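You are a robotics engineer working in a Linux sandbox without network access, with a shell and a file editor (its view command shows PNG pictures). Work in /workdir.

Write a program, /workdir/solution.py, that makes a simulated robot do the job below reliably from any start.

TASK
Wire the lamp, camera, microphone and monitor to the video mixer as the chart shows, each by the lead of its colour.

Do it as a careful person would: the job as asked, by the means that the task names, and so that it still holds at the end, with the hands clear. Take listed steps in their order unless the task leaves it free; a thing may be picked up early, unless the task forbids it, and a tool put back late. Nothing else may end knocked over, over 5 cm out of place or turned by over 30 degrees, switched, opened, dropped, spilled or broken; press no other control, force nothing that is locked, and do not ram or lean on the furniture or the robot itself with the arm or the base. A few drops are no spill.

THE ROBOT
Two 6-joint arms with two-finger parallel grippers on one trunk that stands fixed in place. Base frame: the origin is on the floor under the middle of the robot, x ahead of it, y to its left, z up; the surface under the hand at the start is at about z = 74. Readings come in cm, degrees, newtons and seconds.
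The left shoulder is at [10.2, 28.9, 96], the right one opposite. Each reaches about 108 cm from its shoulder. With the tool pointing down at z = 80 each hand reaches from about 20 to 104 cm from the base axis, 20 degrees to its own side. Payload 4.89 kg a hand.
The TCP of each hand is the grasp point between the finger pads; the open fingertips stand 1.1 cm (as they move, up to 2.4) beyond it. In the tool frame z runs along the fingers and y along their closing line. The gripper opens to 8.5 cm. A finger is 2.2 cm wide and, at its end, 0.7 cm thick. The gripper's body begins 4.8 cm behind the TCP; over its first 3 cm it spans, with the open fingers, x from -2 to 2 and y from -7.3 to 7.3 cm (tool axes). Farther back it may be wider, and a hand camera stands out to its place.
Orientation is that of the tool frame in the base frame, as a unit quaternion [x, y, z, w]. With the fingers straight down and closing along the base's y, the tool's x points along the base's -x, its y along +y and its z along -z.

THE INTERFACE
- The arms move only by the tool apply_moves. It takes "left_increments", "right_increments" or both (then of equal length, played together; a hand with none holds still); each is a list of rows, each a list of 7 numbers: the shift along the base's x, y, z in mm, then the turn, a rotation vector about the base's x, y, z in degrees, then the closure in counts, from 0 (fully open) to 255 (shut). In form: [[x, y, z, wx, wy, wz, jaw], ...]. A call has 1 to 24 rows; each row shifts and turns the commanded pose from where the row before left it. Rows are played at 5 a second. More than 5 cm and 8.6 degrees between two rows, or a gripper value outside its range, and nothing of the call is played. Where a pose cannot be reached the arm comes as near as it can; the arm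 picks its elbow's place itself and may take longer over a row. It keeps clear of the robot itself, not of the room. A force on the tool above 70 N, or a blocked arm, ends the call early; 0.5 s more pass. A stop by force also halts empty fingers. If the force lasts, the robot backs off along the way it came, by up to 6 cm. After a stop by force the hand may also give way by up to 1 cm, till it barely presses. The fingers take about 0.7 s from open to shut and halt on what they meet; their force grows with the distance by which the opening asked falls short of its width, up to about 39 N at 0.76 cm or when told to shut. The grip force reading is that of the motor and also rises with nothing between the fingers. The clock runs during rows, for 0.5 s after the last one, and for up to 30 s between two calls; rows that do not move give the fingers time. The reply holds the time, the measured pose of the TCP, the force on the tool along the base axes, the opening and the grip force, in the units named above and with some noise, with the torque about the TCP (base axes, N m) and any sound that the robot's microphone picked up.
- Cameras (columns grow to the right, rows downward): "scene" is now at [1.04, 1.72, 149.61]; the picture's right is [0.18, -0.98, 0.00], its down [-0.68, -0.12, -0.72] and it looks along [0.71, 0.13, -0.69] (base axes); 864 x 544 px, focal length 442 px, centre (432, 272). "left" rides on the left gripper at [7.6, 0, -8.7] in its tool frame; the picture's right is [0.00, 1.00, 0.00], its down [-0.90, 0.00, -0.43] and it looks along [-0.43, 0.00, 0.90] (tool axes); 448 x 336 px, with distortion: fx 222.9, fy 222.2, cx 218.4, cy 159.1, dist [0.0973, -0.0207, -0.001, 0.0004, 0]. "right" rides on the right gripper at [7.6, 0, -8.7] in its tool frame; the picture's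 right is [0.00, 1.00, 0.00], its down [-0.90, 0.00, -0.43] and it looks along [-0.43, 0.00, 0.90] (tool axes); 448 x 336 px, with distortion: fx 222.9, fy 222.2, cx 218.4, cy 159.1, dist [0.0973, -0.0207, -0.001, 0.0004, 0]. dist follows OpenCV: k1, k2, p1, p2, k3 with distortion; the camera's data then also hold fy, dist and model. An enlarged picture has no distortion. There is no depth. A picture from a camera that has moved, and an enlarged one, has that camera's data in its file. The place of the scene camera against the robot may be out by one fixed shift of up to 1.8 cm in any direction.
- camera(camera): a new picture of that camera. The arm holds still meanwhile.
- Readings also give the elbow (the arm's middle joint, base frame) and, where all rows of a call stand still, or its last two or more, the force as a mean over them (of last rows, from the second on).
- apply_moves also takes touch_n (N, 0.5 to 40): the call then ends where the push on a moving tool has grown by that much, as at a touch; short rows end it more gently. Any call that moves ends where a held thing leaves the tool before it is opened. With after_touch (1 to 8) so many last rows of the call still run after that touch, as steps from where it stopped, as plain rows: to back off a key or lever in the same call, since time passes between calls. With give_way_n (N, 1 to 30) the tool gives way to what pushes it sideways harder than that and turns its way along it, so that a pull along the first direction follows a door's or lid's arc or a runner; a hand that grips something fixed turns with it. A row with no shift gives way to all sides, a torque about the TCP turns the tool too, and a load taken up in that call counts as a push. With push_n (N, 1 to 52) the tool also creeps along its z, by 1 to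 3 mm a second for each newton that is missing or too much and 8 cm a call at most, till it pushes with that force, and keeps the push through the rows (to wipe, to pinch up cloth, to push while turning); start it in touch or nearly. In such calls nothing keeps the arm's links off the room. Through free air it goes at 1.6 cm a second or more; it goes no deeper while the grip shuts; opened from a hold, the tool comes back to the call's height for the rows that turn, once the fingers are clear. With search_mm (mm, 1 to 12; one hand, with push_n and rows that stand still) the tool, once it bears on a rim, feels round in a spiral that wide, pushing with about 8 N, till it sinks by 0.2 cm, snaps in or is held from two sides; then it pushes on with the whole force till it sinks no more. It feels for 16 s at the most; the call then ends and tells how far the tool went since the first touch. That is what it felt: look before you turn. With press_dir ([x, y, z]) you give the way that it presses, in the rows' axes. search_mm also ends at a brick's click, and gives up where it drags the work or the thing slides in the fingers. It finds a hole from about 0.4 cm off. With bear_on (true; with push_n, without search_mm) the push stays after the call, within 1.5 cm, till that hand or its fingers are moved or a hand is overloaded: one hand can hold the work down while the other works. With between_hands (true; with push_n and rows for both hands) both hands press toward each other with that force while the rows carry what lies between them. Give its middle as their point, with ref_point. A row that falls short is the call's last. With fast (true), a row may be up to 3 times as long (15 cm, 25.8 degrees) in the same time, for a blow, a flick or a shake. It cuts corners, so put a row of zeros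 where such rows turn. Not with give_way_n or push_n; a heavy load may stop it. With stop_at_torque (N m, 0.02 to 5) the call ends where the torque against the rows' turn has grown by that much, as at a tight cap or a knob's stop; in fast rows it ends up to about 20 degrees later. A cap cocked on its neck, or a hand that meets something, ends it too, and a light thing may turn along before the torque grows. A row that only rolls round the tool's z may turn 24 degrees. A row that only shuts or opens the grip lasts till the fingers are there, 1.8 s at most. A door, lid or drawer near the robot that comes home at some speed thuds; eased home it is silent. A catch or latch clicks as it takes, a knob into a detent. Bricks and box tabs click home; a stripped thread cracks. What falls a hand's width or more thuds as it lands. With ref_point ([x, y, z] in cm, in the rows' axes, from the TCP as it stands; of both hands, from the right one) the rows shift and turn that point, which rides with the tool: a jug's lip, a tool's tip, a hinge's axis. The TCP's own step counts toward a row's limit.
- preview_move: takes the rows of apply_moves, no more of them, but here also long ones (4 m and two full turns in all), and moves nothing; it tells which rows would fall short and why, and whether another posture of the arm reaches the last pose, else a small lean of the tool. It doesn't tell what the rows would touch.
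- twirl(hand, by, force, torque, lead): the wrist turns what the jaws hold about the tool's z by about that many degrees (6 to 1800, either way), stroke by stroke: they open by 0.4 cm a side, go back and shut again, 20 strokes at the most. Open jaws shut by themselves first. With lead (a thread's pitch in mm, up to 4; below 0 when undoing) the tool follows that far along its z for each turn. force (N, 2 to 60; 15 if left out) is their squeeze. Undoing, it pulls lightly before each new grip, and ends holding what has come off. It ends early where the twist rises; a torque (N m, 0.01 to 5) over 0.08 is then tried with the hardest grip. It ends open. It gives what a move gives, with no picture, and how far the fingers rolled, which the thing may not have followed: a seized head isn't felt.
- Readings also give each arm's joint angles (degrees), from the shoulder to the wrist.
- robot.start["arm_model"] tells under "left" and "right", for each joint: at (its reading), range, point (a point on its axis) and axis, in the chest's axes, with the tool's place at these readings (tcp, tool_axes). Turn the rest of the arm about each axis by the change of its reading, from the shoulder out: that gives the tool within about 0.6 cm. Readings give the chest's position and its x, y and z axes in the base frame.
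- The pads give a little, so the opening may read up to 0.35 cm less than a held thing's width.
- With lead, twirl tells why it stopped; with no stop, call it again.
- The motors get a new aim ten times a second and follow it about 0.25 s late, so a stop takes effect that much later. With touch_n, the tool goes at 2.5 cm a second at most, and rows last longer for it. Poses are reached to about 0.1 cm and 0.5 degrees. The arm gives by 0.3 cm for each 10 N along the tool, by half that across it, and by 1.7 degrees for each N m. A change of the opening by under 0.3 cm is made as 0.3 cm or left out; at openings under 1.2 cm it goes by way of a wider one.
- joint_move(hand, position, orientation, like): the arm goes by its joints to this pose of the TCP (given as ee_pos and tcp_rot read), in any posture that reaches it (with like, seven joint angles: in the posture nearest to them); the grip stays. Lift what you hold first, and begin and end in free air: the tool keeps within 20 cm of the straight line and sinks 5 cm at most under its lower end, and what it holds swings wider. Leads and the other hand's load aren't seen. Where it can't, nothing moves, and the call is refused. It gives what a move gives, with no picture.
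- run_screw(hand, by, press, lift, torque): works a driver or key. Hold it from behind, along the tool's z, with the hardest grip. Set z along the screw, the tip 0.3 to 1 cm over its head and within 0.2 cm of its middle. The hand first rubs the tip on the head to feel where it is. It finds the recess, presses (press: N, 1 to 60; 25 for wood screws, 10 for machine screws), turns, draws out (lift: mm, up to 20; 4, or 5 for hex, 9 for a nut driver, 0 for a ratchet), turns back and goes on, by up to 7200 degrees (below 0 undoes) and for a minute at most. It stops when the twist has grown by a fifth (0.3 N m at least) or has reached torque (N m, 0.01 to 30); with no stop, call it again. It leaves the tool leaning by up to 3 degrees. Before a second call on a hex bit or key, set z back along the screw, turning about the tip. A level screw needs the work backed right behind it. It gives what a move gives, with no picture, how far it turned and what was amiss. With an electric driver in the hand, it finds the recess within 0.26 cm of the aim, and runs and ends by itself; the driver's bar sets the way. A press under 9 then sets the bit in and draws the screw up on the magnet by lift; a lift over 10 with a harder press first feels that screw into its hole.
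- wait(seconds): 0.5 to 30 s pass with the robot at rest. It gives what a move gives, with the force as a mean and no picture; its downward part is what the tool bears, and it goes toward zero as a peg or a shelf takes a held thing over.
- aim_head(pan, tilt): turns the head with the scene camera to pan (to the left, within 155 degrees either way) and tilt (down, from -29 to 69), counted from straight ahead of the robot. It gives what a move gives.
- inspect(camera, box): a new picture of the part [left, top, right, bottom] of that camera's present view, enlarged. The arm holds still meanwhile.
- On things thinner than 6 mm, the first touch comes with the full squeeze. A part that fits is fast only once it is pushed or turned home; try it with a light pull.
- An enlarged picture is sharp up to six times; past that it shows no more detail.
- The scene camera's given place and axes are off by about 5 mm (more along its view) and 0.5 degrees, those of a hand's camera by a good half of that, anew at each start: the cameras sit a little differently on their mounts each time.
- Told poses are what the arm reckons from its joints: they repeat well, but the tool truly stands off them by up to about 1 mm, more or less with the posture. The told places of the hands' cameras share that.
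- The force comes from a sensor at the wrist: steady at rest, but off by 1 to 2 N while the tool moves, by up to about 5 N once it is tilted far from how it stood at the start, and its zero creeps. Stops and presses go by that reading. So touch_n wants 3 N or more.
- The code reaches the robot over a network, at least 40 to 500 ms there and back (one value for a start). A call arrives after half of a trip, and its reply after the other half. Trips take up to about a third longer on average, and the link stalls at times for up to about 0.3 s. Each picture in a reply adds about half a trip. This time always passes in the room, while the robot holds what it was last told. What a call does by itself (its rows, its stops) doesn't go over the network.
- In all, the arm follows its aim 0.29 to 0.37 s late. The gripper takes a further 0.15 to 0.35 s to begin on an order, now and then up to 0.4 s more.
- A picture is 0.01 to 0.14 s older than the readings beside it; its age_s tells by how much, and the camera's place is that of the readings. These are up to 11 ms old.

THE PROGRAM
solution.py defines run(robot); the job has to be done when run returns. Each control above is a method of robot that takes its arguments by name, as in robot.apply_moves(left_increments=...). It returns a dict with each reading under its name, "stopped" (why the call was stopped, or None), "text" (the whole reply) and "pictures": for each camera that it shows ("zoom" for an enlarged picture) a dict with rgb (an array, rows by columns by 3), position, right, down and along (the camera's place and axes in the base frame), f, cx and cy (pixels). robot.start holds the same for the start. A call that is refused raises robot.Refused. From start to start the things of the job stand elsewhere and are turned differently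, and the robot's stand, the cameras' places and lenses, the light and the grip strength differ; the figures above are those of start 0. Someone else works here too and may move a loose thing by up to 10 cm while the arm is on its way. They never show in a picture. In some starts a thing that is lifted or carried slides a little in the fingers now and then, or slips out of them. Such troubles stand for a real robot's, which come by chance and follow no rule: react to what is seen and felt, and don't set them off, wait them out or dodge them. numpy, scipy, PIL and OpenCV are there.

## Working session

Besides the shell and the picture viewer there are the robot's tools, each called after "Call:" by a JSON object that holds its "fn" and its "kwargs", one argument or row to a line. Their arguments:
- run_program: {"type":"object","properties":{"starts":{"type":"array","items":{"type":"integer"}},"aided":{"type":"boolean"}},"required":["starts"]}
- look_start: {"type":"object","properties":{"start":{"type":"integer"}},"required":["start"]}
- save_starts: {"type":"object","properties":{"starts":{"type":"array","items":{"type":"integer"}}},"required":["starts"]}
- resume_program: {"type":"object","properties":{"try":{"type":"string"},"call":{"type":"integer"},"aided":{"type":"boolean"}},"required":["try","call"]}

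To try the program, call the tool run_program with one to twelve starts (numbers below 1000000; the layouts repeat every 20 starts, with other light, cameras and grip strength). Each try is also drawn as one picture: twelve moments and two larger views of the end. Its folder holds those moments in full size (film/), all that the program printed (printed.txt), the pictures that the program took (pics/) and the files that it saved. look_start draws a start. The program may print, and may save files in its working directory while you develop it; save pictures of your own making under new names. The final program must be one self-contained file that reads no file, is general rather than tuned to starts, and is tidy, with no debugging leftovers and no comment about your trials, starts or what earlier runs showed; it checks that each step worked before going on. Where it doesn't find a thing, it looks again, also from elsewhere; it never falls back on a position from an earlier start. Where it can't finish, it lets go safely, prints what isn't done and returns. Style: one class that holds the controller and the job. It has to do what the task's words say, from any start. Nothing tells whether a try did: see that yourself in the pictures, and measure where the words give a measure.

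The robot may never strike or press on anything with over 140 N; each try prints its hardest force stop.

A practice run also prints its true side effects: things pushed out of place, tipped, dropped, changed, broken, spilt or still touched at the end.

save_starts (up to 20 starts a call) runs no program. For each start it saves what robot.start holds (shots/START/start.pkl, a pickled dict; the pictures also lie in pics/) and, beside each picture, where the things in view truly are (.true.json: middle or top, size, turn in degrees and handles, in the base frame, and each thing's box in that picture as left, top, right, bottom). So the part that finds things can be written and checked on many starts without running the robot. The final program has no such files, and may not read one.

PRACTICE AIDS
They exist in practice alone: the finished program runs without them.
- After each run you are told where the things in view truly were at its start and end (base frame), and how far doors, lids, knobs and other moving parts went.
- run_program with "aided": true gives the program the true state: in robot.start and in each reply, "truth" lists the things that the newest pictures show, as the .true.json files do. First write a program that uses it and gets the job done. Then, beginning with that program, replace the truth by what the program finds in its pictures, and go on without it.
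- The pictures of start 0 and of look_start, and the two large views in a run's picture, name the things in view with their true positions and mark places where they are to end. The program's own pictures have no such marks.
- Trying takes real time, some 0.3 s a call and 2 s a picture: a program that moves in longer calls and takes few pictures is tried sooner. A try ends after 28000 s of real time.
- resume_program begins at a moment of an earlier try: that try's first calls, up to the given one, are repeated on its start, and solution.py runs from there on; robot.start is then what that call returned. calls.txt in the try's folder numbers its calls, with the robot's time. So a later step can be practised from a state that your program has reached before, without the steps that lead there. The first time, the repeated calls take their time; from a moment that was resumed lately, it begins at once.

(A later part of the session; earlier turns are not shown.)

```bash
cd /workdir && cat src/f_job.py
```

```text
# ---------------------------------------------------------------- the job

class Wiring:
    """Looks at the table, does the next thing that is needed, and looks again, till all is plugged in."""

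    GRID_CORNER, GRID_CELL, GRID_SIZE = np.array([110.0, 75.0]), 0.125, (1120, 640)
    LEAD_SPAN, PATIENCE, MOST_STEPS = 31.0, 6, 36

    def __init__(self, robot):
        self.robot = robot
        self.reading = robot.start
        self.table = 74.0
        self.aim, self.commanded, self.opening, self.cameras, self.mounts = {}, {}, {}, {}, {}
        for hand in SIDES:
            position, axes = self.commanded[hand] = self.measured(hand)
            picture = robot.start["pictures"][hand]
            self.cameras[hand] = make_view(picture, (picture["position"] - position) @ axes, told_axes(picture) @ axes)
            self.mounts[hand] = np.eye(3), np.zeros(3)
            self.aim[hand] = np.array([*position, 0, 0, 0])
            self.opening[hand] = FULL_OPENING
        picture = robot.start["pictures"]["scene"]
        self.cameras["scene"] = make_view(picture, picture["position"], told_axes(picture))
        self.scene_error = np.zeros(6)
        self.things = {thing.word: thing for thing in (CHART, MIXER, *DEVICES)}
        self.marks = {word: thing.marks for word, thing in self.things.items()}
        self.poses, self.colours, self.ports = {}, {}, {}
        self.leads, self.room = {}, None
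        self.held = dict.fromkeys(SIDES)
        self.home = set()
        self.setbacks, self.shifts, self.freeings = Counter(), Counter(), Counter()
        self.sounds = []
        self.dice = np.random.default_rng(0)

    # ------------------------------------------------------------ moving

    def measured(self, hand):
        return (np.array(self.reading[hand + "_ee_pos"], float),
                Rotation.from_quat(self.reading[hand + "_tcp_rot"]).as_matrix())

    def force(self, hand):
        return np.array(self.reading[hand + "_force"], float)

    def move(self, hand, *poses, pace=4.0, rest=0, pressing=False, **options):
        """Takes the hand through the poses; False if a touch ended the move. A pressing hand may fall short."""
        path = list(stepped([self.aim[hand], *poses], pace, 7.5))
        path += [path[-1] if path else self.aim[hand]] * rest
        for first in range(0, len(path), 24):
            part, rows = [self.aim[hand], *path[first:first + 24]], []
            position, axes = self.commanded[hand]
            for pose in part[1:]:
                turn = Rotation.from_matrix(tool_axes(pose) @ axes.T).as_rotvec(degrees=True)
                turn *= min(1, 8.5 / (length(turn) + 1e-9))
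                shift = (pose[:3] - position) * min(1, 4.9 / (length(pose[:3] - position) + 1e-9))
                rows.append([*(shift * 10).tolist(), *turn.tolist(), jaw_counts(self.opening[hand])])
                position, axes = position + shift, Rotation.from_rotvec(turn, degrees=True).as_matrix() @ axes
            self.reading = self.robot.apply_moves(**{hand + "_increments": rows}, **options)
            self.sounds += [line for line in self.reading["text"].splitlines() if line.startswith("heard")]
            stopped = self.reading["stopped"]
            reached, reached_axes = self.commanded[hand] = self.measured(hand)
            if stopped or (length(reached - position) > 1.5 and not pressing):
                self.aim[hand] = min(stepped(part, 0.05, 0.5), key=lambda p: length(p[:3] - reached)
                                     + 5 * np.linalg.norm(tool_axes(p) - reached_axes))
                if stopped and "as was asked" in stopped:
                    return False
                raise RuntimeError(stopped or f"the {hand} hand fell short")
            self.aim[hand] = part[-1]
            if pressing:
                self.commanded[hand] = position, axes
        return True

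    def set_jaw(self, hand, opening):
        self.opening[hand] = opening
        self.move(hand, rest=2)
        return self.reading[hand + "_grip_width"]

    def clearance(self, hand, poses, opening, enough=-np.inf):
        """The least gap between the arm and anything else on the way through the poses."""
        least, last_roll = np.inf, None
        other = arm_balls(OTHER[hand], self.aim[OTHER[hand]], round(self.opening[OTHER[hand]]))
        for pose in (poses[0], *stepped(poses, 2.5, 12)):
            arm = arm_balls(hand, pose, round(opening))
            if arm is None or abs(arm[1]) > 173 or (last_roll is not None and abs(arm[1] - last_roll) > 90):
                return -np.inf
            balls, last_roll = arm
            least = min(least, np.min(balls[:, 2] - balls[:, 3]) - self.table,
                        *(box_gap(balls, at, self.things[word].boxes) for word, at in self.poses.items()),
                        ball_gap(balls, other[0]) - 2 if other else np.inf)
            if least < enough:
                break
        return least

    def route(self, hand, start, goal, opening, heights):
        """Poses that lead clear of everything from start to goal, or None."""
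        need = min(2.0, *(self.clearance(hand, [pose], opening) - 0.15 for pose in (start, goal)))
        if need == -np.inf:
            return None
        ways = []
        for height, first, second, turned in product(heights, (0, 5, 11), (0, 5, 11), (None, 0, 1)):
            a, b = (shifted(pose, (-back, 0, max(0, self.table + height - pose[2])))
                    for pose, back in ((start, first), (goal, second)))
            corner = [] if turned is None else [np.concatenate([(a, b)[turned][:3], (b, a)[turned][3:]])]
            way = np.array([start, a, *corner, b, goal])
            way = way[np.append(True, length(np.diff(way, axis=0)) > 1e-6)]
            ways.append((length(np.diff(way[:, :3], axis=0)).sum() + len(corner), len(ways), list(way)))
        return next((way[1:] for _, _, way in sorted(ways)
                     if self.clearance(hand, way, opening, need) >= need), None)

    def travel(self, hand, goal, opening=None, heights=(14, 20, 26)):
        """Takes an empty hand to goal, over the leads and around the things."""
        opening = self.opening[hand] if opening is None else opening
        way = self.route(hand, self.aim[hand], goal, max(opening, self.opening[hand]), heights)
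        if way is None:
            raise RuntimeError(f"no clear way for the {hand} hand")
        self.opening[hand] = opening
        self.move(hand, *way, rest=1)

    def park(self, *hands):
        for hand in hands or sorted(SIDES, key=lambda hand: self.aim[hand][0]):
            if length(self.aim[hand] - PARKED[hand]) > 0.1:
                self.travel(hand, PARKED[hand], heights=(20, 26))

    # ------------------------------------------------------------ looking

    def look(self, camera, point, span):
        """An enlarged view of about span across at point; a hand's view also holds itself in the tool frame."""
        lens = self.cameras[camera]
        if camera in SIDES:
            point = (point - self.aim[camera][:3]) @ tool_axes(self.aim[camera])
        size = np.array(lens.white.shape[::-1])
        half = size / 2 * np.clip(span * lens.f / ((point - lens.position) @ lens.axes[2]) / size[0], 1 / 6, 0.95)
        middle = np.clip(project(lens, point), half, size - half)
        box = [int(round(v)) for v in (*(middle - half), *(middle + half))]
        picture = self.robot.inspect(camera=camera, box=box)["pictures"]["zoom"]
        if camera == "scene":
            turn = Rotation.from_rotvec(self.scene_error[3:], degrees=True).as_matrix()
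            return make_view(picture, picture["position"] + self.scene_error[:3], told_axes(picture) @ turn)
        turn, shift = self.mounts[camera]
        axes = told_axes(picture).T @ lens.axes
        place = (lens.position - shift) @ turn
        view = make_view(picture, picture["position"] + axes @ (place - lens.position), lens.axes @ turn @ axes.T)
        view.tool = picture["position"] - axes @ lens.position, axes
        return view

    def search(self, word, views, xs, ys):
        """Looks for a thing around the given places in scene views."""
        thing = self.things[word]
        yaws = range(-30, 31, 10) if thing.slope == 90 else range(-25, 26, 5)
        guesses = [np.array([x, y, self.table + thing.height, yaw]) for x, y, yaw in product(xs, ys, yaws)]

        def before_chart(place):
            chart = self.poses["CHART"]
            ahead, aside, _ = (place - chart[:3]) @ about_z(chart[3])
            return ahead < -10 or abs(aside) > 24

        pose, likeness = find_face(views, thing, thing.marks, guesses, thing.cell, 9,
                                   lambda place: thing is CHART or before_chart(place))
        self.note('search', word, pose, likeness)  #DEV
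        if likeness > (0.8 if thing is MIXER else 0.64):
            self.poses[word] = pose
            return True
        return False

    def find_things(self):
        """Finds the chart, the mixer and the devices with the scene camera, turning the head if need be."""
        for pan in (None, 0, 25, -25):
            if pan is not None:
                self.robot.aim_head(pan=pan, tilt=42)
                picture = self.robot.camera(camera="scene")["pictures"]["scene"]
                self.cameras["scene"] = make_view(picture, picture["position"], told_axes(picture))
            aside = pan or 0
            if not self.colours:
                view = self.look("scene", np.array([100, 3 + aside, self.table + 18]), 75)
                if self.search("CHART", [view], range(88, 121, 8), range(aside - 21, aside + 28, 16)):
                    self.read_chart(view)
            if self.colours:
                views = [self.look("scene", np.array([80, y + aside, self.table + 4]), 58) for y in (35, 6, -22)]
                for word in self.things.keys() - self.poses.keys():
                    self.search(word, views, range(66, 97, 6), range(aside - 34, aside + 48, 16))
                if len(self.poses) == len(self.things):
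                    return
        raise RuntimeError("not found: " + ", ".join(sorted(self.things.keys() - self.poses.keys()) or ["CHART"]))

    def read_words(self, view, word, mark, words, places, cell):
        """Which of the places on a face bears each word, or None if one is illegible."""
        face = Record(slope=self.things[word].slope, ink=1)
        likeness = np.array([[match_marks(view, face, (mark(w, place),), self.poses[word], cell, 4 * cell)[0]
                              for place in places] for w in words])
        rows, columns = linear_sum_assignment(-likeness)
        self.note('words', word, columns, likeness[rows, columns])  #DEV
        return [places[k] for k in columns] if likeness[rows, columns].min() > 0.5 else None

    def read_chart(self, view):
        """Takes each device's colour from the line that leaves its box on the chart."""
        pose = self.poses["CHART"]
        places = self.read_words(view, "CHART", lambda word, place: label(word, place, 0.0, 2.3, 7.3),
                                 [device.title for device in DEVICES], CHART_PLACES, 0.13)
        right, up = face_axes(CHART, pose)
        colours = []
        for place in places or ():
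            patch = rectify(view, view.rgb, pose[:3] + right * (place - 1) - up * 2.8, right, -up, (20, 15), 0.1)
            colours.append(max(COLOURS, key=lambda colour: colour_map(patch, colour).sum()))
        if len(set(colours)) == len(DEVICES):
            self.colours = {device.word: colour for device, colour in zip(DEVICES, colours)}

    def hands_for(self, place):
        return sorted(SIDES, key=lambda hand: -SIDES[hand] * (place[1] - 2))

    def calibrate_hand(self, hand):
        """Learns how a hand's camera sits on its mount from the open pads, seen against the table."""
        views = []
        for back, aside in ((22, 16), (20, 11), (24, 6), (22, 1), (26, 13)):
            place = self.poses["MIXER"][:3] + (-back, SIDES[hand] * aside, 10)
            self.travel(hand, np.array([*place, 0, -12, 0]), FULL_OPENING)
            view = self.look(hand, place, 14)
            views.append(reframed(view, *view.tool))
            if len(views) < 3:
                continue
            turn, shift, score = fit_mount(views, self.reading[hand + "_grip_width"])
            self.note('mount', hand, shift, score, Rotation.from_matrix(turn).magnitude() * 57.3)  #DEV
            if score > 0.27 and length(shift) < 2:
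                self.mounts[hand] = turn, shift
                return
        raise RuntimeError(f"the {hand} camera does not show the fingers clearly")

    def close_views(self, hand, word):
        """Views of a thing's printed face from an empty hand, each from another place."""
        pose = self.poses[word]
        if word == "MIXER":
            stands = (-7, 0, 13, 0, 15), (-12, 0, 12, 0, 32), (-3, 0, 15, 0, 0), (-8, 5, 14, -25, 20)
        else:
            stands = ((-6, 0, 7, 0, 20), (-6, 2, 8, -15, 20), (-6, -2, 8, 15, 20), (-7, 4, 9, -25, 20),
                      (-7, -4, 9, 25, 20), (-10, 0, 10, 0, 25), (-14, 0, 15, 0, 25))
        for *offset, turn, lean in stands:
            stand = np.array([*(pose[:3] + about_z(pose[3]) @ offset), pose[3] + turn, lean, 0])
            if self.clearance(hand, [stand], FULL_OPENING) > 2.5:
                self.travel(hand, stand, FULL_OPENING)
                yield self.look(hand, pose[:3], 26 if word == "MIXER" else 15)

    def sight(self, hand, word):
        """Measures a thing's pose from near by."""
        thing, marks = self.things[word], self.marks[word]
        for view in self.close_views(hand, word):
            guesses = [self.poses[word] + (0, 0, 0, turn) for turn in (0, -3, 3)]
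            pose, likeness = find_face([view], thing, marks, guesses, 0.13, 3.5)
            if pose is not None:
                pose, likeness = fit_face([view], thing, marks, pose, 0.06)
                self.note('sight', word, pose, pose - self.poses[word], likeness)  #DEV
            if likeness > (0.45 if thing is MIXER else 0.6):
                self.poses[word] = pose
                return
        raise RuntimeError(f"the {word} is not where it was seen")

    def read_mixer(self, hand):
        """Reads the names of the mixer's ports; the spacing of its print gives the table's height."""
        words = [device.word for device in DEVICES]
        for view in self.close_views(hand, "MIXER"):
            pose, likeness = find_face([view], MIXER, MIXER.marks, [self.poses["MIXER"]], MIXER.cell, 5)
            if likeness < 0.6:
                continue
            self.poses["MIXER"] = fit_face([view], MIXER, MIXER.marks, pose, 0.12, (1, 1, 1, 1))[0]
            places = self.read_words(view, "MIXER", port_label, words, PORT_PLACES, 0.07)
            if places:
                self.ports = dict(zip(words, places))
                marks = tuple(mark for device, place in zip(DEVICES, places)
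                              for mark in (port_label(device.word, place), socket_mark(device.plug, place)))
                pose, likeness = fit_face([view], MIXER, marks, self.poses["MIXER"], 0.06, (1, 1, 1, 1))
                self.note('mixer', pose, likeness)  #DEV
                if likeness > 0.6:
                    self.marks["MIXER"], self.poses["MIXER"], self.table = marks, pose, pose[2] - MIXER.height
                    return
        raise RuntimeError("the mixer's ports are not legible")

    def get_bearings(self):
        """Finds everything, calibrates the hands' cameras, and brings the scene camera in line with them."""
        self.park()
        self.find_things()
        eye = self.cameras["scene"].position
        rays = {word: unit(pose[:3] - eye) for word, pose in self.poses.items() if word != "CHART"}
        for hand in SIDES:
            self.calibrate_hand(hand)
            if not self.ports:
                self.read_mixer(hand)
            for device in sorted(DEVICES, key=lambda d: abs(self.poses[d.word][1])):
                if self.hands_for(self.poses[device.word])[0] == hand:
                    self.poses[device.word][2] = self.table + device.height
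                    self.sight(hand, device.word)
            self.park(hand)

        def misfit(error):
            turn = Rotation.from_rotvec(error[3:], degrees=True).as_matrix()
            misses = [unit(self.poses[word][:3] - eye - error[:3]) - ray @ turn for word, ray in rays.items()]
            return np.concatenate([np.ravel(misses) / 0.001, error[:3] / 1.2, error[3:] / 0.5])

        self.scene_error = least_squares(misfit, np.zeros(6)).x
        self.note('scene', self.scene_error, misfit(self.scene_error))  #DEV

    # ------------------------------------------------------------ surveying the leads

    def cells(self, points):
        return (self.GRID_CORNER - np.asarray(points)[..., :2])[..., ::-1] / self.GRID_CELL

    def cell_value(self, grid, place):
        return ndimage.map_coordinates(grid, self.cells(place)[::-1, None], order=0)[0]

    def places(self, rows, columns):
        return self.GRID_CORNER - np.stack([rows, columns], axis=-1) * self.GRID_CELL

    def from_above(self, view, image):
        corner = np.append(self.GRID_CORNER, self.table + 0.3)
        return rectify(view, image, corner, -heading(90), -heading(0), self.GRID_SIZE, self.GRID_CELL,
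                       cv2.BORDER_CONSTANT)

    def socket(self, word, in_mixer):
        """The place of a lead's socket, and the direction into it."""
        pose = self.poses["MIXER" if in_mixer else word]
        if in_mixer:
            return pose[:3] - heading(pose[3] + 90) * self.ports[word], -UP
        return pose[:3].copy(), heading(pose[3])

    def survey(self):
        """Updates where the things, the loose plugs and the cables are, and which plugs are still in."""
        self.park()
        row = np.array([self.poses[device.word] for device in DEVICES])
        views = [self.look("scene", np.array([row[:, 0].mean() - 7, y, self.table]), 68)
                 for y in (row[:, 1].max() - 10, row[:, 1].min() + 10)]
        for thing in (MIXER, *DEVICES):
            self.track(thing, views)
        wood = 0
        for view in views:
            r, g, b = np.moveaxis(view.rgb, -1, 0)
            warmth = (r - b) / (r + 30)
            wood = np.maximum(wood, self.from_above(view, np.float32((warmth > 0.2) & (warmth < 0.55) & (g > 0.6 * r)
                                                                     & (r > 0.5 * np.percentile(r, 80)))))
        tints = {word: [colour_map(view.rgb, colour) for view in views] for word, colour in self.colours.items()}
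        self.leads = {word: Record(map=self.lead_map(views, tints[word])) for word in self.colours}
        cables = np.max([lead.map for lead in self.leads.values()], axis=0)
        wood = cv2.morphologyEx(np.uint8(np.maximum(wood, cables) > 0.5), cv2.MORPH_CLOSE, np.ones((15, 15)))
        parts, _ = ndimage.label(cv2.morphologyEx(wood, cv2.MORPH_OPEN, np.ones((15, 15))))
        self.room = ndimage.distance_transform_edt(parts == 1 + np.argmax(np.bincount(parts.ravel(), minlength=2)[1:]))
        self.room *= self.GRID_CELL
        for word, lead in self.leads.items():
            lead.others = np.max([other.map for other in self.leads.values() if other is not lead], axis=0)
            seated = self.seated_plugs(word, views, tints[word])
            lead.plugs = self.loose_plugs(word, views, seated)
            lead.uncovered = self.uncovered_lengths(lead)
            lead.pinned_by = [] if len(seated) == 2 else self.pinning_things(lead, seated)
            self.note('lead', word, lead.plugs, lead.uncovered, lead.pinned_by)  #DEV
        self.dump(views)  #DEV

    def track(self, thing, views):
        """Follows a thing that has been pushed or moved."""
        pose, marks = self.poses[thing.word], self.marks[thing.word]
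        likeness, place, view = max(((*match_marks(v, thing, marks, pose, 0.13, 1.0), v) for v in views),
                                    key=lambda found: found[0])
        if likeness < 0.55:
            self.search(thing.word, views, pose[0] + np.array([-7, 0, 7]), pose[1] + np.array([-7, 7]))
        elif length(place - pose[:3]) > 0.3:
            self.poses[thing.word] = np.append(slide_to_height(view, place, pose[2]), pose[3])
        if likeness < 0.6 or length(place - pose[:3]) > 0.3: self.note('track', thing.word, likeness, self.poses[thing.word] - pose)  #DEV

    def lead_map(self, views, tints):
        """A colour as seen from above, without patches too broad to be a lead."""
        seen = np.max([self.from_above(view, tint) for view, tint in zip(views, tints)], axis=0)
        broad = cv2.erode(np.uint8(cv2.blur(seen, (5, 5)) > 0.25), cv2.getStructuringElement(cv2.MORPH_ELLIPSE, (31, 31)))
        return seen * (cv2.dilate(broad, np.ones((43, 43))) == 0)

    def seated_plugs(self, word, views, tints):
        """Checks that a lead's plugs still stand in their sockets; where those show in the view from above."""
        seated = []
        for in_mixer in (False, True):
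            if (word, in_mixer) in self.home:
                place, inward = self.socket(word, in_mixer)
                body = place - np.outer(np.linspace(0.3, 2.7, 7), inward)
                shown = 0
                for view, tint in zip(views, tints):
                    pixels = project(view, body)
                    if np.all(pixels > 0) and np.all(pixels < view.white.shape[::-1]):
                        shown = max(shown, sample(tint, pixels).mean())
                if shown < 0.7: self.note('seated?', word, in_mixer, shown)  #DEV
                if shown > 0.25:
                    seated.append(slide_to_height(views[0], body[3], self.table + 0.3))
                else:
                    self.home.discard((word, in_mixer))
        return seated

    def loose_plugs(self, word, views, seated):
        """The poses of a lead's plugs that lie on the table."""
        lead, kind, found = self.leads[word], self.things[word].plug, []
        bulk = cv2.GaussianBlur(lead.map, (0, 0), 0.6 / self.GRID_CELL)
        rows, columns = np.nonzero((bulk > 0.42) & (bulk == cv2.dilate(bulk, np.ones((21, 21)))))
        for k in np.argsort(-bulk[rows, columns])[:6 * (len(seated) < 2)]:
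            place = np.append(self.places(rows[k], columns[k]), self.table + 0.3)
            if any(length(place - spot) < 2.5 for spot in seated) or self.depth_behind_fronts(place) > 6:
                continue
            view = min(views, key=lambda v: length(project(v, place) - np.divide(v.white.shape[::-1], 2)))
            place = slide_to_height(view, place, self.table + BODY_THICKNESS / 2)
            view = cropped(view, place, 70)
            star = np.array([[place + heading(a) * r for r in (1.2, 1.6, 2.0, -1.2, -1.6, -2.0)] for a in range(0, 180, 10)])
            axis = 10 * np.argmax(sample(colour_map(view.rgb, self.colours[word]), project(view, star)).sum(axis=1))
            turns = range(0, 360, 45 if kind is FLAT else 180)
            fits = [fit_plug([view], self.colours[word], kind, [*place, axis + turn, 0], (0.2, 0.2, 0, 10, 0), (3, 1.5))
                    for turn in turns]
            pose, score = max(fits, key=lambda fit: fit[1] + 0.15 * self.tail_evidence(view, word, fit[0]))
            if score < 0.42: self.note('weak plug', word, pose, score)  #DEV
            if score > 0.27 and all(length(pose[:3] - other[:3]) > 1.1 for _, other in found):
                found.append((score, pose))
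        return [pose for _, pose in sorted(found, key=lambda f: -f[0])[:2 - len(seated)]]

    def tail_evidence(self, view, word, plug):
        """How much more of the lead's colour there is at the cable's end of a plug than at its tip."""
        ends = plug[:3] + np.outer((-2.2, -2.6, -3.0, 2.2, 2.6, 3.0), heading(plug[3]))
        tint = sample(colour_map(view.rgb, self.colours[word]), project(view, ends))
        return tint[:3].mean() - tint[3:].mean()

    def depth_behind_fronts(self, place):
        """How far a place lies behind the front of the thing that is nearest to it sideways."""
        thing = min((MIXER, *DEVICES), key=lambda t: abs(self.poses[t.word][1] - place[1]) - t.boxes[0, 1, 1])
        return place[0] - self.poses[thing.word][0] - thing.boxes[0, 0, 0]

    def uncovered_lengths(self, lead):
        """For each loose plug, about how much of its cable shows before something lies across it."""
        parts, _ = ndimage.label(lead.map > 0.35, np.ones((3, 3)))
        return [np.sum(parts == self.cell_value(parts, plug)) * self.GRID_CELL ** 2 / 0.78 - 7 for plug in lead.plugs]

    def pinning_things(self, lead, seated):
        """The things that stand on a lead: its cable vanishes on one side of a front foot and returns on the other."""
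        own = np.uint8(lead.map > 0.35)
        bridged = cv2.dilate(own, np.ones((3, 3))) | (cv2.dilate(own, np.ones((17, 17)))
                                                      & cv2.dilate(np.uint8(lead.others > 0.35), np.ones((5, 5))))
        parts, _ = ndimage.label(bridged)
        pieces = {self.cell_value(parts, end) for end in (*lead.plugs, *seated)} - {0}
        if len(pieces) < 2:
            return []
        cables = [self.places(*np.nonzero(own & (parts == piece))) for piece in pieces]
        lead.vanishing = np.array([cable[np.argmax(cable[:, 0])] for cable in cables])
        pinning = []
        for thing in (MIXER, *DEVICES):
            pose, (low, high) = self.poses[thing.word], thing.boxes[0]
            depth, aside = ((lead.vanishing - pose[:2]) @ about_z(pose[3])[:2, :2] - (low[0], 0)).T
            if depth.max() > -0.8 and any(aside.min() < side * (high[1] - 1.2) < aside.max() for side in (-1, 1)):
                pinning.append(thing.word)
        return pinning if min(map(self.depth_behind_fronts, lead.vanishing)) > -3 else []
```

```bash
cd /workdir && cat src/a_geometry.py src/b_plates.py src/c_solids.py src/d_kit.py src/e_arm.py
```

```text
"""Wires the lamp, camera, microphone and monitor to the video mixer.

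Lengths are in cm, angles in degrees, forces in newtons, places in the base frame.
"""
from collections import Counter
from contextlib import suppress
from functools import lru_cache, partial
from itertools import product
from types import SimpleNamespace as Record

import cv2
import numpy as np
from scipy import ndimage
from scipy.optimize import least_squares, linear_sum_assignment, minimize
from scipy.spatial.transform import Rotation

UP = np.array([0.0, 0.0, 1.0])


# ---------------------------------------------------------------- geometry

def about_z(angle):
    c, s = np.cos(np.radians(angle)), np.sin(np.radians(angle))
    return np.array([[c, -s, 0], [s, c, 0], [0, 0, 1]])


def about_y(angle):
    c, s = np.cos(np.radians(angle)), np.sin(np.radians(angle))
    return np.array([[c, 0, s], [0, 1, 0], [-s, 0, c]])


def heading(angle):
    return about_z(angle)[:, 0]


def bearing(vector):
    return np.degrees(np.arctan2(vector[1], vector[0]))


def wrap(angle):
    return (angle + 180) % 360 - 180


def length(vector):
    return np.linalg.norm(vector, axis=-1)


def unit(vector):
    return vector / length(vector)


def climb(score, start, steps):
    """The parameters near start that maximise score, and that score."""
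    start, steps = np.asarray(start, float), np.asarray(steps, float)
    steps = np.diag(steps)[steps != 0] if steps.ndim == 1 else steps
    count = len(steps)
    options = dict(initial_simplex=np.vstack([np.zeros(count), np.eye(count)]),
                   xatol=0.02, fatol=1.0, maxfev=120 * count)
    best = minimize(lambda k: -score(start + k @ steps), np.zeros(count), method="Nelder-Mead", options=options)
    return start + best.x @ steps, -best.fun


# ---------------------------------------------------------------- pictures

def make_view(picture, position, axes):
    """A picture with the camera's place and its right, down and along axes as rows."""
    lens = np.array([[picture["f"], 0, picture["cx"]],
                     [0, picture.get("fy") or picture["f"], picture["cy"]], [0, 0, 1]])
    rgb = np.asarray(picture["rgb"], np.float32)
    return Record(rgb=rgb, white=np.sqrt(rgb.min(axis=2)), position=np.asarray(position, float),
                  axes=np.asarray(axes, float), matrix=lens @ np.asarray(axes, float), f=picture["f"])


def told_axes(picture):
    return Rotation.from_matrix([picture["right"], picture["down"], picture["along"]]).as_matrix()


def project(view, points):
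    seen = (np.asarray(points) - view.position) @ view.matrix.T
    return seen[..., :2] / seen[..., 2:]


def reframed(view, origin, axes):
    """A view as given in another frame."""
    return Record(rgb=view.rgb, position=(view.position - origin) @ axes, matrix=view.matrix @ axes)


def cropped(view, point, half):
    """The part of a view within half pixels of point."""
    left, top = np.clip(project(view, point) - half, 0, np.subtract(view.white.shape[::-1], 2 * half)).astype(int)
    part = np.s_[top:top + 2 * half, left:left + 2 * half]
    matrix = np.array([[1, 0, -left], [0, 1, -top], [0, 0, 1]]) @ view.matrix
    return Record(rgb=view.rgb[part], white=view.white[part], position=view.position, matrix=matrix, f=view.f)


def sample(image, pixels):
    return ndimage.map_coordinates(image, [pixels[..., 1], pixels[..., 0]], order=1, mode="nearest")


def slide_to_height(view, point, height):
    """Where the camera's ray through point meets the given height."""
    ray = point - view.position
    return view.position + ray * (height - view.position[2]) / ray[2]


def rectify(view, image, corner, right, down, size, cell, border=cv2.BORDER_REPLICATE):
    """The image as it would lie on a plane, in cells counted from corner."""
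    mapping = view.matrix @ np.column_stack([right * cell, down * cell, corner - view.position])
    shrink = view.f * cell / length(corner - view.position)
    if shrink > 1.5:
        image = cv2.GaussianBlur(image, (0, 0), 0.35 * shrink)
    return cv2.warpPerspective(image, mapping, tuple(int(n) for n in size),
                               flags=cv2.INTER_LINEAR | cv2.WARP_INVERSE_MAP, borderMode=border)


# ---------------------------------------------------------------- printed faces
# A face carries marks (shape, right, up, size) and has a pose (x, y, z, yaw).

def arc(first, last):
    return tuple(v for a in np.radians(np.linspace(first, last, 16))
                 for v in (39 + 27 * np.cos(a), 34.5 + 29 * np.sin(a)))


# Advance and strokes of bold capitals, in hundredths of the type size.
LETTERS = {
    "A": (72, (9, 6, 33, 63, 39, 63, 63, 6), (20, 23, 52, 23)),
    "C": (72, arc(32, 328)),
    "E": (67, (57, 63, 14, 63, 14, 6, 58, 6), (14, 35, 54, 35)),
    "H": (72, (14, 6, 14, 63), (58, 6, 58, 63), (14, 35, 58, 35)),
    "I": (28, (14, 6, 14, 63)),
    "L": (61, (14, 63, 14, 6, 53, 6)),
    "M": (83, (13, 6, 13, 63, 22, 63, 41.5, 6, 61, 63, 70, 63, 70, 6)),
    "N": (72, (13, 6, 13, 63, 18, 63, 54, 6, 59, 6, 59, 63)),
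    "O": (78, arc(0, 360)),
    "P": (67, (14, 6, 14, 63, 42, 63, 52, 58, 56, 47, 52, 35, 42, 30, 14, 30)),
    "R": (72, (14, 6, 14, 63, 46, 63, 56, 58, 59, 48, 55, 37, 45, 32, 14, 32), (43, 32, 61, 6)),
    "S": (67, (54, 53, 46, 62, 33, 64, 19, 61, 13, 51, 19, 41, 48, 30, 56, 20, 50, 9, 34, 5, 19, 8, 10, 18)),
    "T": (61, (6, 63, 55, 63), (30.5, 63, 30.5, 6)),
}


def label(word, right, up, size, widest):
    """The mark for a word, set smaller where it would grow wider than widest."""
    return word, right, up, min(size, 100 * widest / sum(LETTERS[c][0] for c in word))


def strokes(shape, right, up, size):
    """The lines of a mark as (points, thickness); thickness 0 fills them."""
    square = np.array([(-1, -1), (1, -1), (1, 1), (-1, 1), (-1, -1)]) / 2
    if shape == "block":
        lines = [(square * size, 0)]
    elif shape == "slot":
        lines = [(square * size, 0.07)]
    elif shape == "ring":
        lines = [(np.array([heading(a)[:2] for a in range(0, 361, 20)]) * size / 2, 0.07)]
    else:
        lines, pen = [], -sum(LETTERS[c][0] for c in shape) / 2
        for advance, *paths in (LETTERS[c] for c in shape):
            lines += [((np.reshape(p, (-1, 2)) + (pen, -34.5)) * size / 100, 0.13 * size) for p in paths]
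            pen += advance
    return [(points + (right, up), thickness) for points, thickness in lines]


def band_pass(image):
    return cv2.GaussianBlur(image, (0, 0), 0.9) - cv2.GaussianBlur(image, (0, 0), 3.5)


@lru_cache(maxsize=None)
def stencil(marks, cell):
    """How the marks should look in cells of this size, and the (right, up) of the first cell."""
    lines = [line for mark in marks for line in strokes(*mark)]
    points = np.vstack([p for p, _ in lines])
    low, high = points.min(axis=0) - 0.45, points.max(axis=0) + 0.45
    columns, rows = np.ceil((high - low) / cell).astype(int)
    fine = 8
    canvas = np.zeros((rows * fine, columns * fine), np.uint8)
    for points, thickness in lines:
        pixels = (points - (low[0], high[1])) * (1, -1) * fine / cell + (fine - 1) / 2
        pixels = [np.round(pixels * 16).astype(np.int32)]
        if thickness:
            cv2.polylines(canvas, pixels, False, 255, max(1, round(thickness * fine / cell)), shift=4)
        else:
            cv2.fillPoly(canvas, pixels, 255, shift=4)
    pattern = band_pass(cv2.resize(canvas, (columns, rows), interpolation=cv2.INTER_AREA).astype(np.float32))
    return pattern - pattern.mean(), (low[0], high[1])


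def face_axes(face, pose):
    """The right and up directions on a face."""
    turn = about_z(pose[3])
    return -turn[:, 1], turn @ about_y(-face.slope)[:, 0]


def match_marks(view, face, marks, pose, cell, reach=0.0):
    """Slides the marks in their plane by up to reach: the best likeness and the face's origin there."""
    pattern, (left, top) = stencil(marks, cell)
    right, up = face_axes(face, pose)
    extra = int(reach / cell)
    corner = pose[:3] + right * (left - extra * cell) + up * (top + extra * cell)
    seen = rectify(view, view.white, corner, right, -up, np.add(pattern.shape[::-1], 2 * extra), cell)
    seen = band_pass(seen) * face.ink
    seen /= np.sqrt(cv2.GaussianBlur(seen * seen, (0, 0), 5) + 0.15 ** 2)
    energy = cv2.boxFilter(seen * seen, -1, pattern.shape[::-1], anchor=(0, 0), normalize=False)
    likeness = cv2.matchTemplate(seen, pattern / np.linalg.norm(pattern), cv2.TM_CCORR)
    likeness /= np.sqrt(np.maximum(energy[:2 * extra + 1, :2 * extra + 1], 0.02 * pattern.size))
    _, best, _, (column, row) = cv2.minMaxLoc(likeness)
    return best, pose[:3] + (right * (column - extra) - up * (row - extra)) * cell


def fit_face(views, face, marks, pose, cell, free=(1, 1, 0, 1)):
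    """Refines a face's pose; free scales the steps across, toward the camera, along its ray and in yaw."""
    ray = unit(pose[:3] - views[0].position)
    steps = np.array([[*heading(pose[3] + 90) * cell, 0], [*heading(pose[3]) * cell, 0],
                      [*ray * 3 * cell, 0], [0, 0, 0, 1.5]])
    steps = np.array([step * k for step, k in zip(steps, free) if k])
    return climb(lambda p: np.mean([match_marks(v, face, marks, p, cell)[0] for v in views]), pose, steps)


def find_face(views, face, marks, guesses, cell, reach, possible=lambda place: True):
    """Looks for a face around each guessed pose: the best pose and its likeness."""
    found = []
    for view, guess in product(views, guesses):
        margin = reach * view.f / length(guess[:3] - view.position) / 2
        pixel = project(view, guess[:3])
        if np.all(pixel > -margin) and np.all(pixel < np.add(view.white.shape[::-1], margin)):
            likeness, place = match_marks(view, face, marks, guess, cell, reach)
            place = slide_to_height(view, place, guess[2])
            if possible(place):
                found.append((likeness, view, np.append(place, guess[3])))
    found.sort(key=lambda f: -f[0])
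    fits = [fit_face([view], face, marks, pose, cell) for _, view, pose in found[:4]]
    return max(fits, key=lambda f: f[1], default=(None, 0.0))


# ---------------------------------------------------------------- outlines of plugs and fingers

COLOURS = ("red", "blue", "yellow", "green")
BODY_LENGTH, BODY_THICKNESS, SLEEVE_LENGTH = 3.0, 1.2, 1.0


def ramp(values, low, high):
    return np.clip((values - low) / (high - low), 0, 1)


def colour_map(rgb, colour):
    """From 0 to 1, how much each pixel has a lead's colour."""
    r, g, b = np.moveaxis(rgb, -1, 0)
    if colour == "yellow":
        main = np.minimum(r, g)
        return np.maximum(ramp((main - b - np.abs(r - g)) / (main + 30), 0.15, 0.34),
                          ramp((main - b - np.maximum(g - r, 0)) / (main + 15), 0.44, 0.6))
    main, *rest = {"red": (r, g, b), "green": (g, r, b), "blue": (b, r, g)}[colour]
    low = {"red": 0.28, "green": 0.05, "blue": 0.12}[colour]
    return ramp((main - np.maximum(*rest)) / (main + 30), low, low + 0.24)


def rounded_box(size, radius):
    around = np.array([heading(a) * np.cos(e) + UP * np.sin(e)
                       for a in (0, 30, 60, 90) for e in np.radians((0, 30, 60))] + [UP])
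    corner = np.asarray(size) / 2 - radius + radius * around
    return np.vstack([corner * signs for signs in product((-1, 1), repeat=3)])


def plug_solids(width, tip_size):
    """A plug's body, sleeve and metal tip about the body's middle, with the tip toward x."""
    sleeve = [(-BODY_LENGTH / 2 - back, *heading(a)[:2] * radius)
              for back, radius in ((0, 0.4), (SLEEVE_LENGTH, 0.26)) for a in range(0, 360, 30)]
    return (rounded_box((BODY_LENGTH, width, BODY_THICKNESS), 0.2 if width > 2 else 0.3), np.array(sleeve),
            rounded_box(tip_size, 0.05) + ((BODY_LENGTH + tip_size[0]) / 2, 0, 0))


def pad_solids(opening):
    """The two pads of the open gripper in the tool frame."""
    shape = [(side * (0.6 + 0.5 * np.cos(a)), 0.65 + 0.5 * np.sin(a))
             for side in (-1, 1) for a in np.radians(range(0, 91, 15))] + [(-1.1, -2.6), (1.1, -2.6)]
    return [np.array([(x, side * (opening / 2 + y), z) for x, z in shape for y in (0, 0.68)]) for side in (-1, 1)]


def outline(view, solid):
    """Points along a convex solid's outline in the picture, their outward normals, and its length."""
    pixels = project(view, solid)
    hull = pixels[cv2.convexHull(pixels.astype(np.float32), returnPoints=False)[:, 0]]
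    edges = np.roll(hull, -1, axis=0) - hull
    sizes = length(edges) + 1e-9
    ends = np.cumsum(sizes)
    along = (np.arange(160) + 0.5) * ends[-1] / 160
    k = np.searchsorted(ends, along)
    ways = edges[k] / sizes[k, None]
    return hull[k] + ways * (along - ends[k] + sizes[k])[:, None], ways[:, ::-1] * (1, -1), ends[-1]


def edge_contrast(view, image, gap, solids, cover=None):
    """How much higher the image is just inside the solids' outlines than outside; cover should be low inside."""
    lines = [outline(view, solid) for solid in solids]
    whole, total = sum(size for _, _, size in lines), 0.0
    if cover is not None:
        rim, out, size = outline(view, cover)
        total += size * np.mean(sample(image, rim + gap * out) - sample(image, rim - gap * out))
    for points, normals, size in lines:
        steps = sample(image, points - gap * normals) - sample(image, points + gap * normals)
        if cover is not None:
            beyond = np.max(points @ out[::4].T - np.sum(rim * out, axis=1)[::4], axis=1)
            steps = steps * np.clip(beyond / 3, 0, 1)
        total += size * np.mean(steps)
    return total / whole


def fit_outline(views, maps, solids, start, steps, blurs):
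    """Moves solids(parameters, view), from coarse to fine, onto the edges in each view's map."""
    for blur in blurs:
        images = [cv2.GaussianBlur(m, (0, 0), 0.7 * blur) for m in maps]
        start, score = climb(lambda p: np.mean([edge_contrast(v, i, blur, *solids(p, v)) for v, i in zip(views, images)]),
                             start, np.asarray(steps) * blur / blurs[0])
    return start, score


def plug_axes(pose):
    """A plug's pose is its body's middle, the bearing of its tip and how far the tip dips."""
    return about_z(pose[3]) @ about_y(pose[4])


def fit_plug(views, colour, kind, pose, steps, blurs):
    def solids(p, view):
        axes = plug_axes(p)
        body, sleeve, tip = (solid @ axes.T + p[:3] for solid in kind.solids)
        return (body, sleeve), tip if (view.position - p[:3]) @ axes[:, 0] > BODY_LENGTH / 2 else None

    return fit_outline(views, [colour_map(v.rgb, colour) for v in views], solids, pose, steps, blurs)


def fit_mount(views, opening):
    """The turn and shift that bring the pads to where like views over different ground, in the tool frame, show them."""
    warmths = [view.rgb[..., 0] - 0.7 * view.rgb[..., 2] for view in views]
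    finger = 1 - ramp(np.max([warmth / np.percentile(warmth, 70) for warmth in warmths], axis=0), 0.31, 0.93)
    view = views[0]
    pads = pad_solids(opening)

    def turn(p):
        return Rotation.from_rotvec(unit(view.position) * p[3], degrees=True).as_matrix()

    best, score = fit_outline([view], [finger], lambda p, _: ([pad @ turn(p).T + p[:3] for pad in pads],),
                              np.zeros(4), (0.25, 0.25, 0.25, 1.0), (10, 4, 1.5))
    return turn(best), best[:3], score


# ---------------------------------------------------------------- the kit

def describe_plug(width, tip_size, socket):
    return Record(width=width, tip=tip_size[0], solids=plug_solids(width, tip_size), socket=socket)


FLAT = describe_plug(2.1, (0.9, 1.4, 0.45), ("slot", (1.61, 0.65)))
BARREL = describe_plug(1.2, (1.0, 0.55, 0.55), ("ring", 0.74))
JACK = describe_plug(1.2, (1.4, 0.35, 0.35), ("ring", 0.54))


def socket_mark(plug, right=0.0):
    return plug.socket[0], right, 0.0, plug.socket[1]


def port_label(word, right):
    return label(word, right, -2.32, 1.1, 3.52)


def describe_device(word, title, plug, depth, width, lever, *tops):
    return Record(word=word, title=title, plug=plug, slope=90, ink=1, height=3.0, cell=0.13,
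                  tipping=np.array([lever, (0.5, 0, 0), (1.5, 0, 0.6)]),
                  marks=(label(word, -0.02, 2.12, 1.52, 8.0), socket_mark(plug)),
                  boxes=np.array([((0, -width / 2, -3), (depth, width / 2, 3.2)), *tops]))


# A thing's frame has x pointing into it and its origin in the socket (the mixer's middle one), at height
# over the table. Boxes are (low, high) corners, the base first. Tipping gives the place, the press and the
# stroke with which a fingertip rocks the thing onto its rear feet.
DEVICES = (
    describe_device("LAMP", "LAMP", BARREL, 11, 8, (4.5, 0, 16.0), ((4.0, -5, 3.2), (7.0, 5, 17.5))),
    describe_device("CAMERA", "CAMERA", FLAT, 12, 10, (2.5, -1.1, 10.0),
                    ((2.5, -4, 3.2), (7, 1.8, 11.2)), ((6, -5.6, 3.2), (11.4, 5.6, 13))),
    describe_device("MIC", "MICROPHONE", JACK, 11, 8, (3.45, 0, 14.5), ((3.45, -2.1, 3.2), (7.55, 2.1, 17))),
    describe_device("MONITOR", "MONITOR", FLAT, 11, 10, (4.65, 0, 13.8), ((4.65, -7.5, 3.2), (6.4, 7.5, 15))),
)
PORT_PLACES = (-8.0, -4.0, 0.0, 4.0, 8.0)
MIXER = Record(word="MIXER", slope=0, ink=1, height=4.8, cell=0.25,
               tipping=np.array([(8.85, 0, 0), (0.2, 0, -2.4), (0.85, 0, -0.1)]),
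               marks=tuple(("block", right, 4.97, (2.43, 2.25)) for right in PORT_PLACES),
               boxes=np.array([((-3.7, -10.5, -4.8), (9.3, 10.5, 0))]))
CHART_PLACES = (-14.25, -4.75, 4.75, 14.25)
CHART = Record(word="CHART", slope=78, ink=-1, height=23.5, cell=0.25,
               marks=tuple(("block", right, 0.0, (8.3, 4.55)) for right in CHART_PLACES),
               boxes=np.array([((-5, -21, -23.5), (8, 21, -11)), ((-2.4, -21, -11), (8, 21, 8))]))


# ---------------------------------------------------------------- the arms
# A hand's pose is (x, y, z, yaw, lean, spin): the fingers point down, swung toward yaw by lean.
# Without spin the hand's camera is on the side away from yaw. Yaw and spin count on past a full turn.

SIDES = {"left": 1, "right": -1}
OTHER = {"left": "right", "right": "left"}
PARKED = {"left": np.array([38.0, 58, 103, 0, 0, 0]), "right": np.array([38.0, -56, 103, 0, 0, 0])}
FULL_OPENING, PAD_REACH, PAD_HALF_WIDTH = 8.5, 2.4, 1.1
STIFFNESS = 33.0


def tool_axes(pose):
    return about_z(pose[3]) @ about_y(-pose[4]) @ about_z(pose[5]) @ np.diag([-1.0, 1, -1])


def shifted(pose, shift):
    return np.concatenate([pose[:3] + shift, pose[3:]])


def jaw_counts(opening):
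    return int(np.clip(round(253 - opening * 253 / FULL_OPENING), 0, 255)) if opening else 255


def stepped(poses, shift, turn):
    """The way from the first pose through the others, in steps of at most shift and turn."""
    for a, b in zip(poses, poses[1:]):
        yaw, lean, spin = (b - a)[3:]
        swing = abs(yaw + spin) + abs(spin) * np.radians(max(abs(a[4]), abs(b[4])))
        count = max(1, int(np.ceil(max(length((b - a)[:3]) / shift, np.hypot(swing, lean) / turn))))
        yield from (a + (b - a) * (k + 1) / count for k in range(count))


@lru_cache(maxsize=None)
def hand_balls(opening):
    """Balls (x, y, z, radius) in the tool frame that cover the hand behind its fingertips."""
    half = opening / 2
    sided = [(0, half + 0.6, -0.2, 1.1), (0, half + 1.0, -2.2, 1.7), (0, 3 + half / 2, -4.8, 2.1),
             (0, 4.2 + half / 5, -7.8, 2.3), (8.1, 1.1, -9.8, 2.4)]
    middle = [(0, 0, -6.5, 2.2), (-4.2, 0, -10, 2.2), *((0, 0, -z, 4.3) for z in (12, 16, 20)),
              (0, 0, -24, 5), (0, 0, -27, 4.5)]
    return np.array(middle + sided + [(x, -y, z, r) for x, y, z, r in sided], float)


def arm_balls(hand, pose, opening):
    """Balls that cover the hand and forearm at a pose, and the wrist's roll; None where it is out of reach."""
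    side, axes = SIDES[hand], tool_axes(pose)
    shoulder, wrist = np.array([6.0, 42.0 * side, 96.0]), pose[:3] - 24.21 * axes[:, 2]
    spread = length((wrist - shoulder)[:2])
    if spread < 22:
        return None
    ahead = heading(bearing(wrist - shoulder) + side * np.degrees(np.arcsin(13.39 / spread)))
    across = np.cross(UP, ahead)
    if abs(axes[:, 2] @ across) > 0.9:
        return None
    link = unit(np.cross(axes[:, 2], across))
    knuckle = wrist - 10 * link + 12.7 * side * across
    out, rise = (knuckle - shoulder) @ ahead, (knuckle - shoulder)[2]
    span = np.hypot(out, rise)
    if not 22 < span < 80.8:
        return None
    raised = np.arctan2(rise, out) + np.arccos((span ** 2 + 42.5 ** 2 - 39.2 ** 2) / (2 * span * 42.5))
    elbow = shoulder + 42.5 * (np.cos(raised) * ahead + np.sin(raised) * UP)
    links = np.vstack([np.linspace(wrist - 10 * link, knuckle, 3), np.linspace(knuckle, elbow, 7)[1:]])
    balls = hand_balls(opening).copy()
    balls[:, :3] = balls[:, :3] @ axes.T + pose[:3]
    roll = np.degrees(np.arctan2(-axes[:, 0] @ np.cross(link, axes[:, 2]), -axes[:, 0] @ link))
    return np.vstack([balls, np.column_stack([links, np.full(len(links), 5.2)])]), roll


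def unwound(hand, pose):
    """The same pose with its yaw counted so that the wrist stays within its range."""
    straight = bearing(pose[:2] - (6, 42 * SIDES[hand])) + 12 * SIDES[hand]
    arm = arm_balls(hand, pose, 0)
    turns = round((pose[3] + pose[5] - straight - (arm[1] if arm else 0)) / 360)
    return pose - (0, 0, 0, 360 * turns, 0, 0)


def box_gap(balls, pose, boxes):
    local = ((balls[:, :3] - pose[:3]) @ about_z(pose[3]))[:, None]
    outside = np.maximum(np.maximum(boxes[:, 0] - local, local - boxes[:, 1]), 0)
    return np.min(length(outside) - balls[:, 3:])


def ball_gap(some, others):
    return np.min(length(some[:, None, :3] - others[:, :3]) - some[:, 3:] - others[:, 3])


def grip_pose(grip, plug, table):
    """The hand on a plug: its camera toward the tip or the cable, its body leaning toward the cable."""
    c, s = np.cos(np.radians(grip.lean)), np.sin(np.radians(grip.lean))
    ahead = min(1.25 - PAD_REACH * s - PAD_HALF_WIDTH * c, -PAD_REACH * s)
    place = plug[:3] + ahead * heading(plug[3])
    height = table + grip.floor + PAD_REACH * c + PAD_HALF_WIDTH * abs(s)
    yaw, lean = (plug[3] + 180, -grip.lean) if grip.toward_tip else (plug[3], grip.lean)
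    pose = unwound(grip.hand, np.array([*place[:2], height, yaw, lean, 0]))
    arm = arm_balls(grip.hand, pose, 0)
    if arm:
        pose[3] -= 1.1 * (arm[1] - np.clip(arm[1], -171, 171))
    return pose


def fingertip(pose, direction):
    """From the TCP, the part of the shut fingers that lies farthest in a direction."""
    points = np.vstack([pad[pad[:, 2] > 0] for pad in pad_solids(0)]) + (0, 0, PAD_REACH - 1.15)
    points = points @ tool_axes(pose).T
    reach = points @ unit(direction)
    return points[reach > reach.max() - 0.05].mean(axis=0)
```

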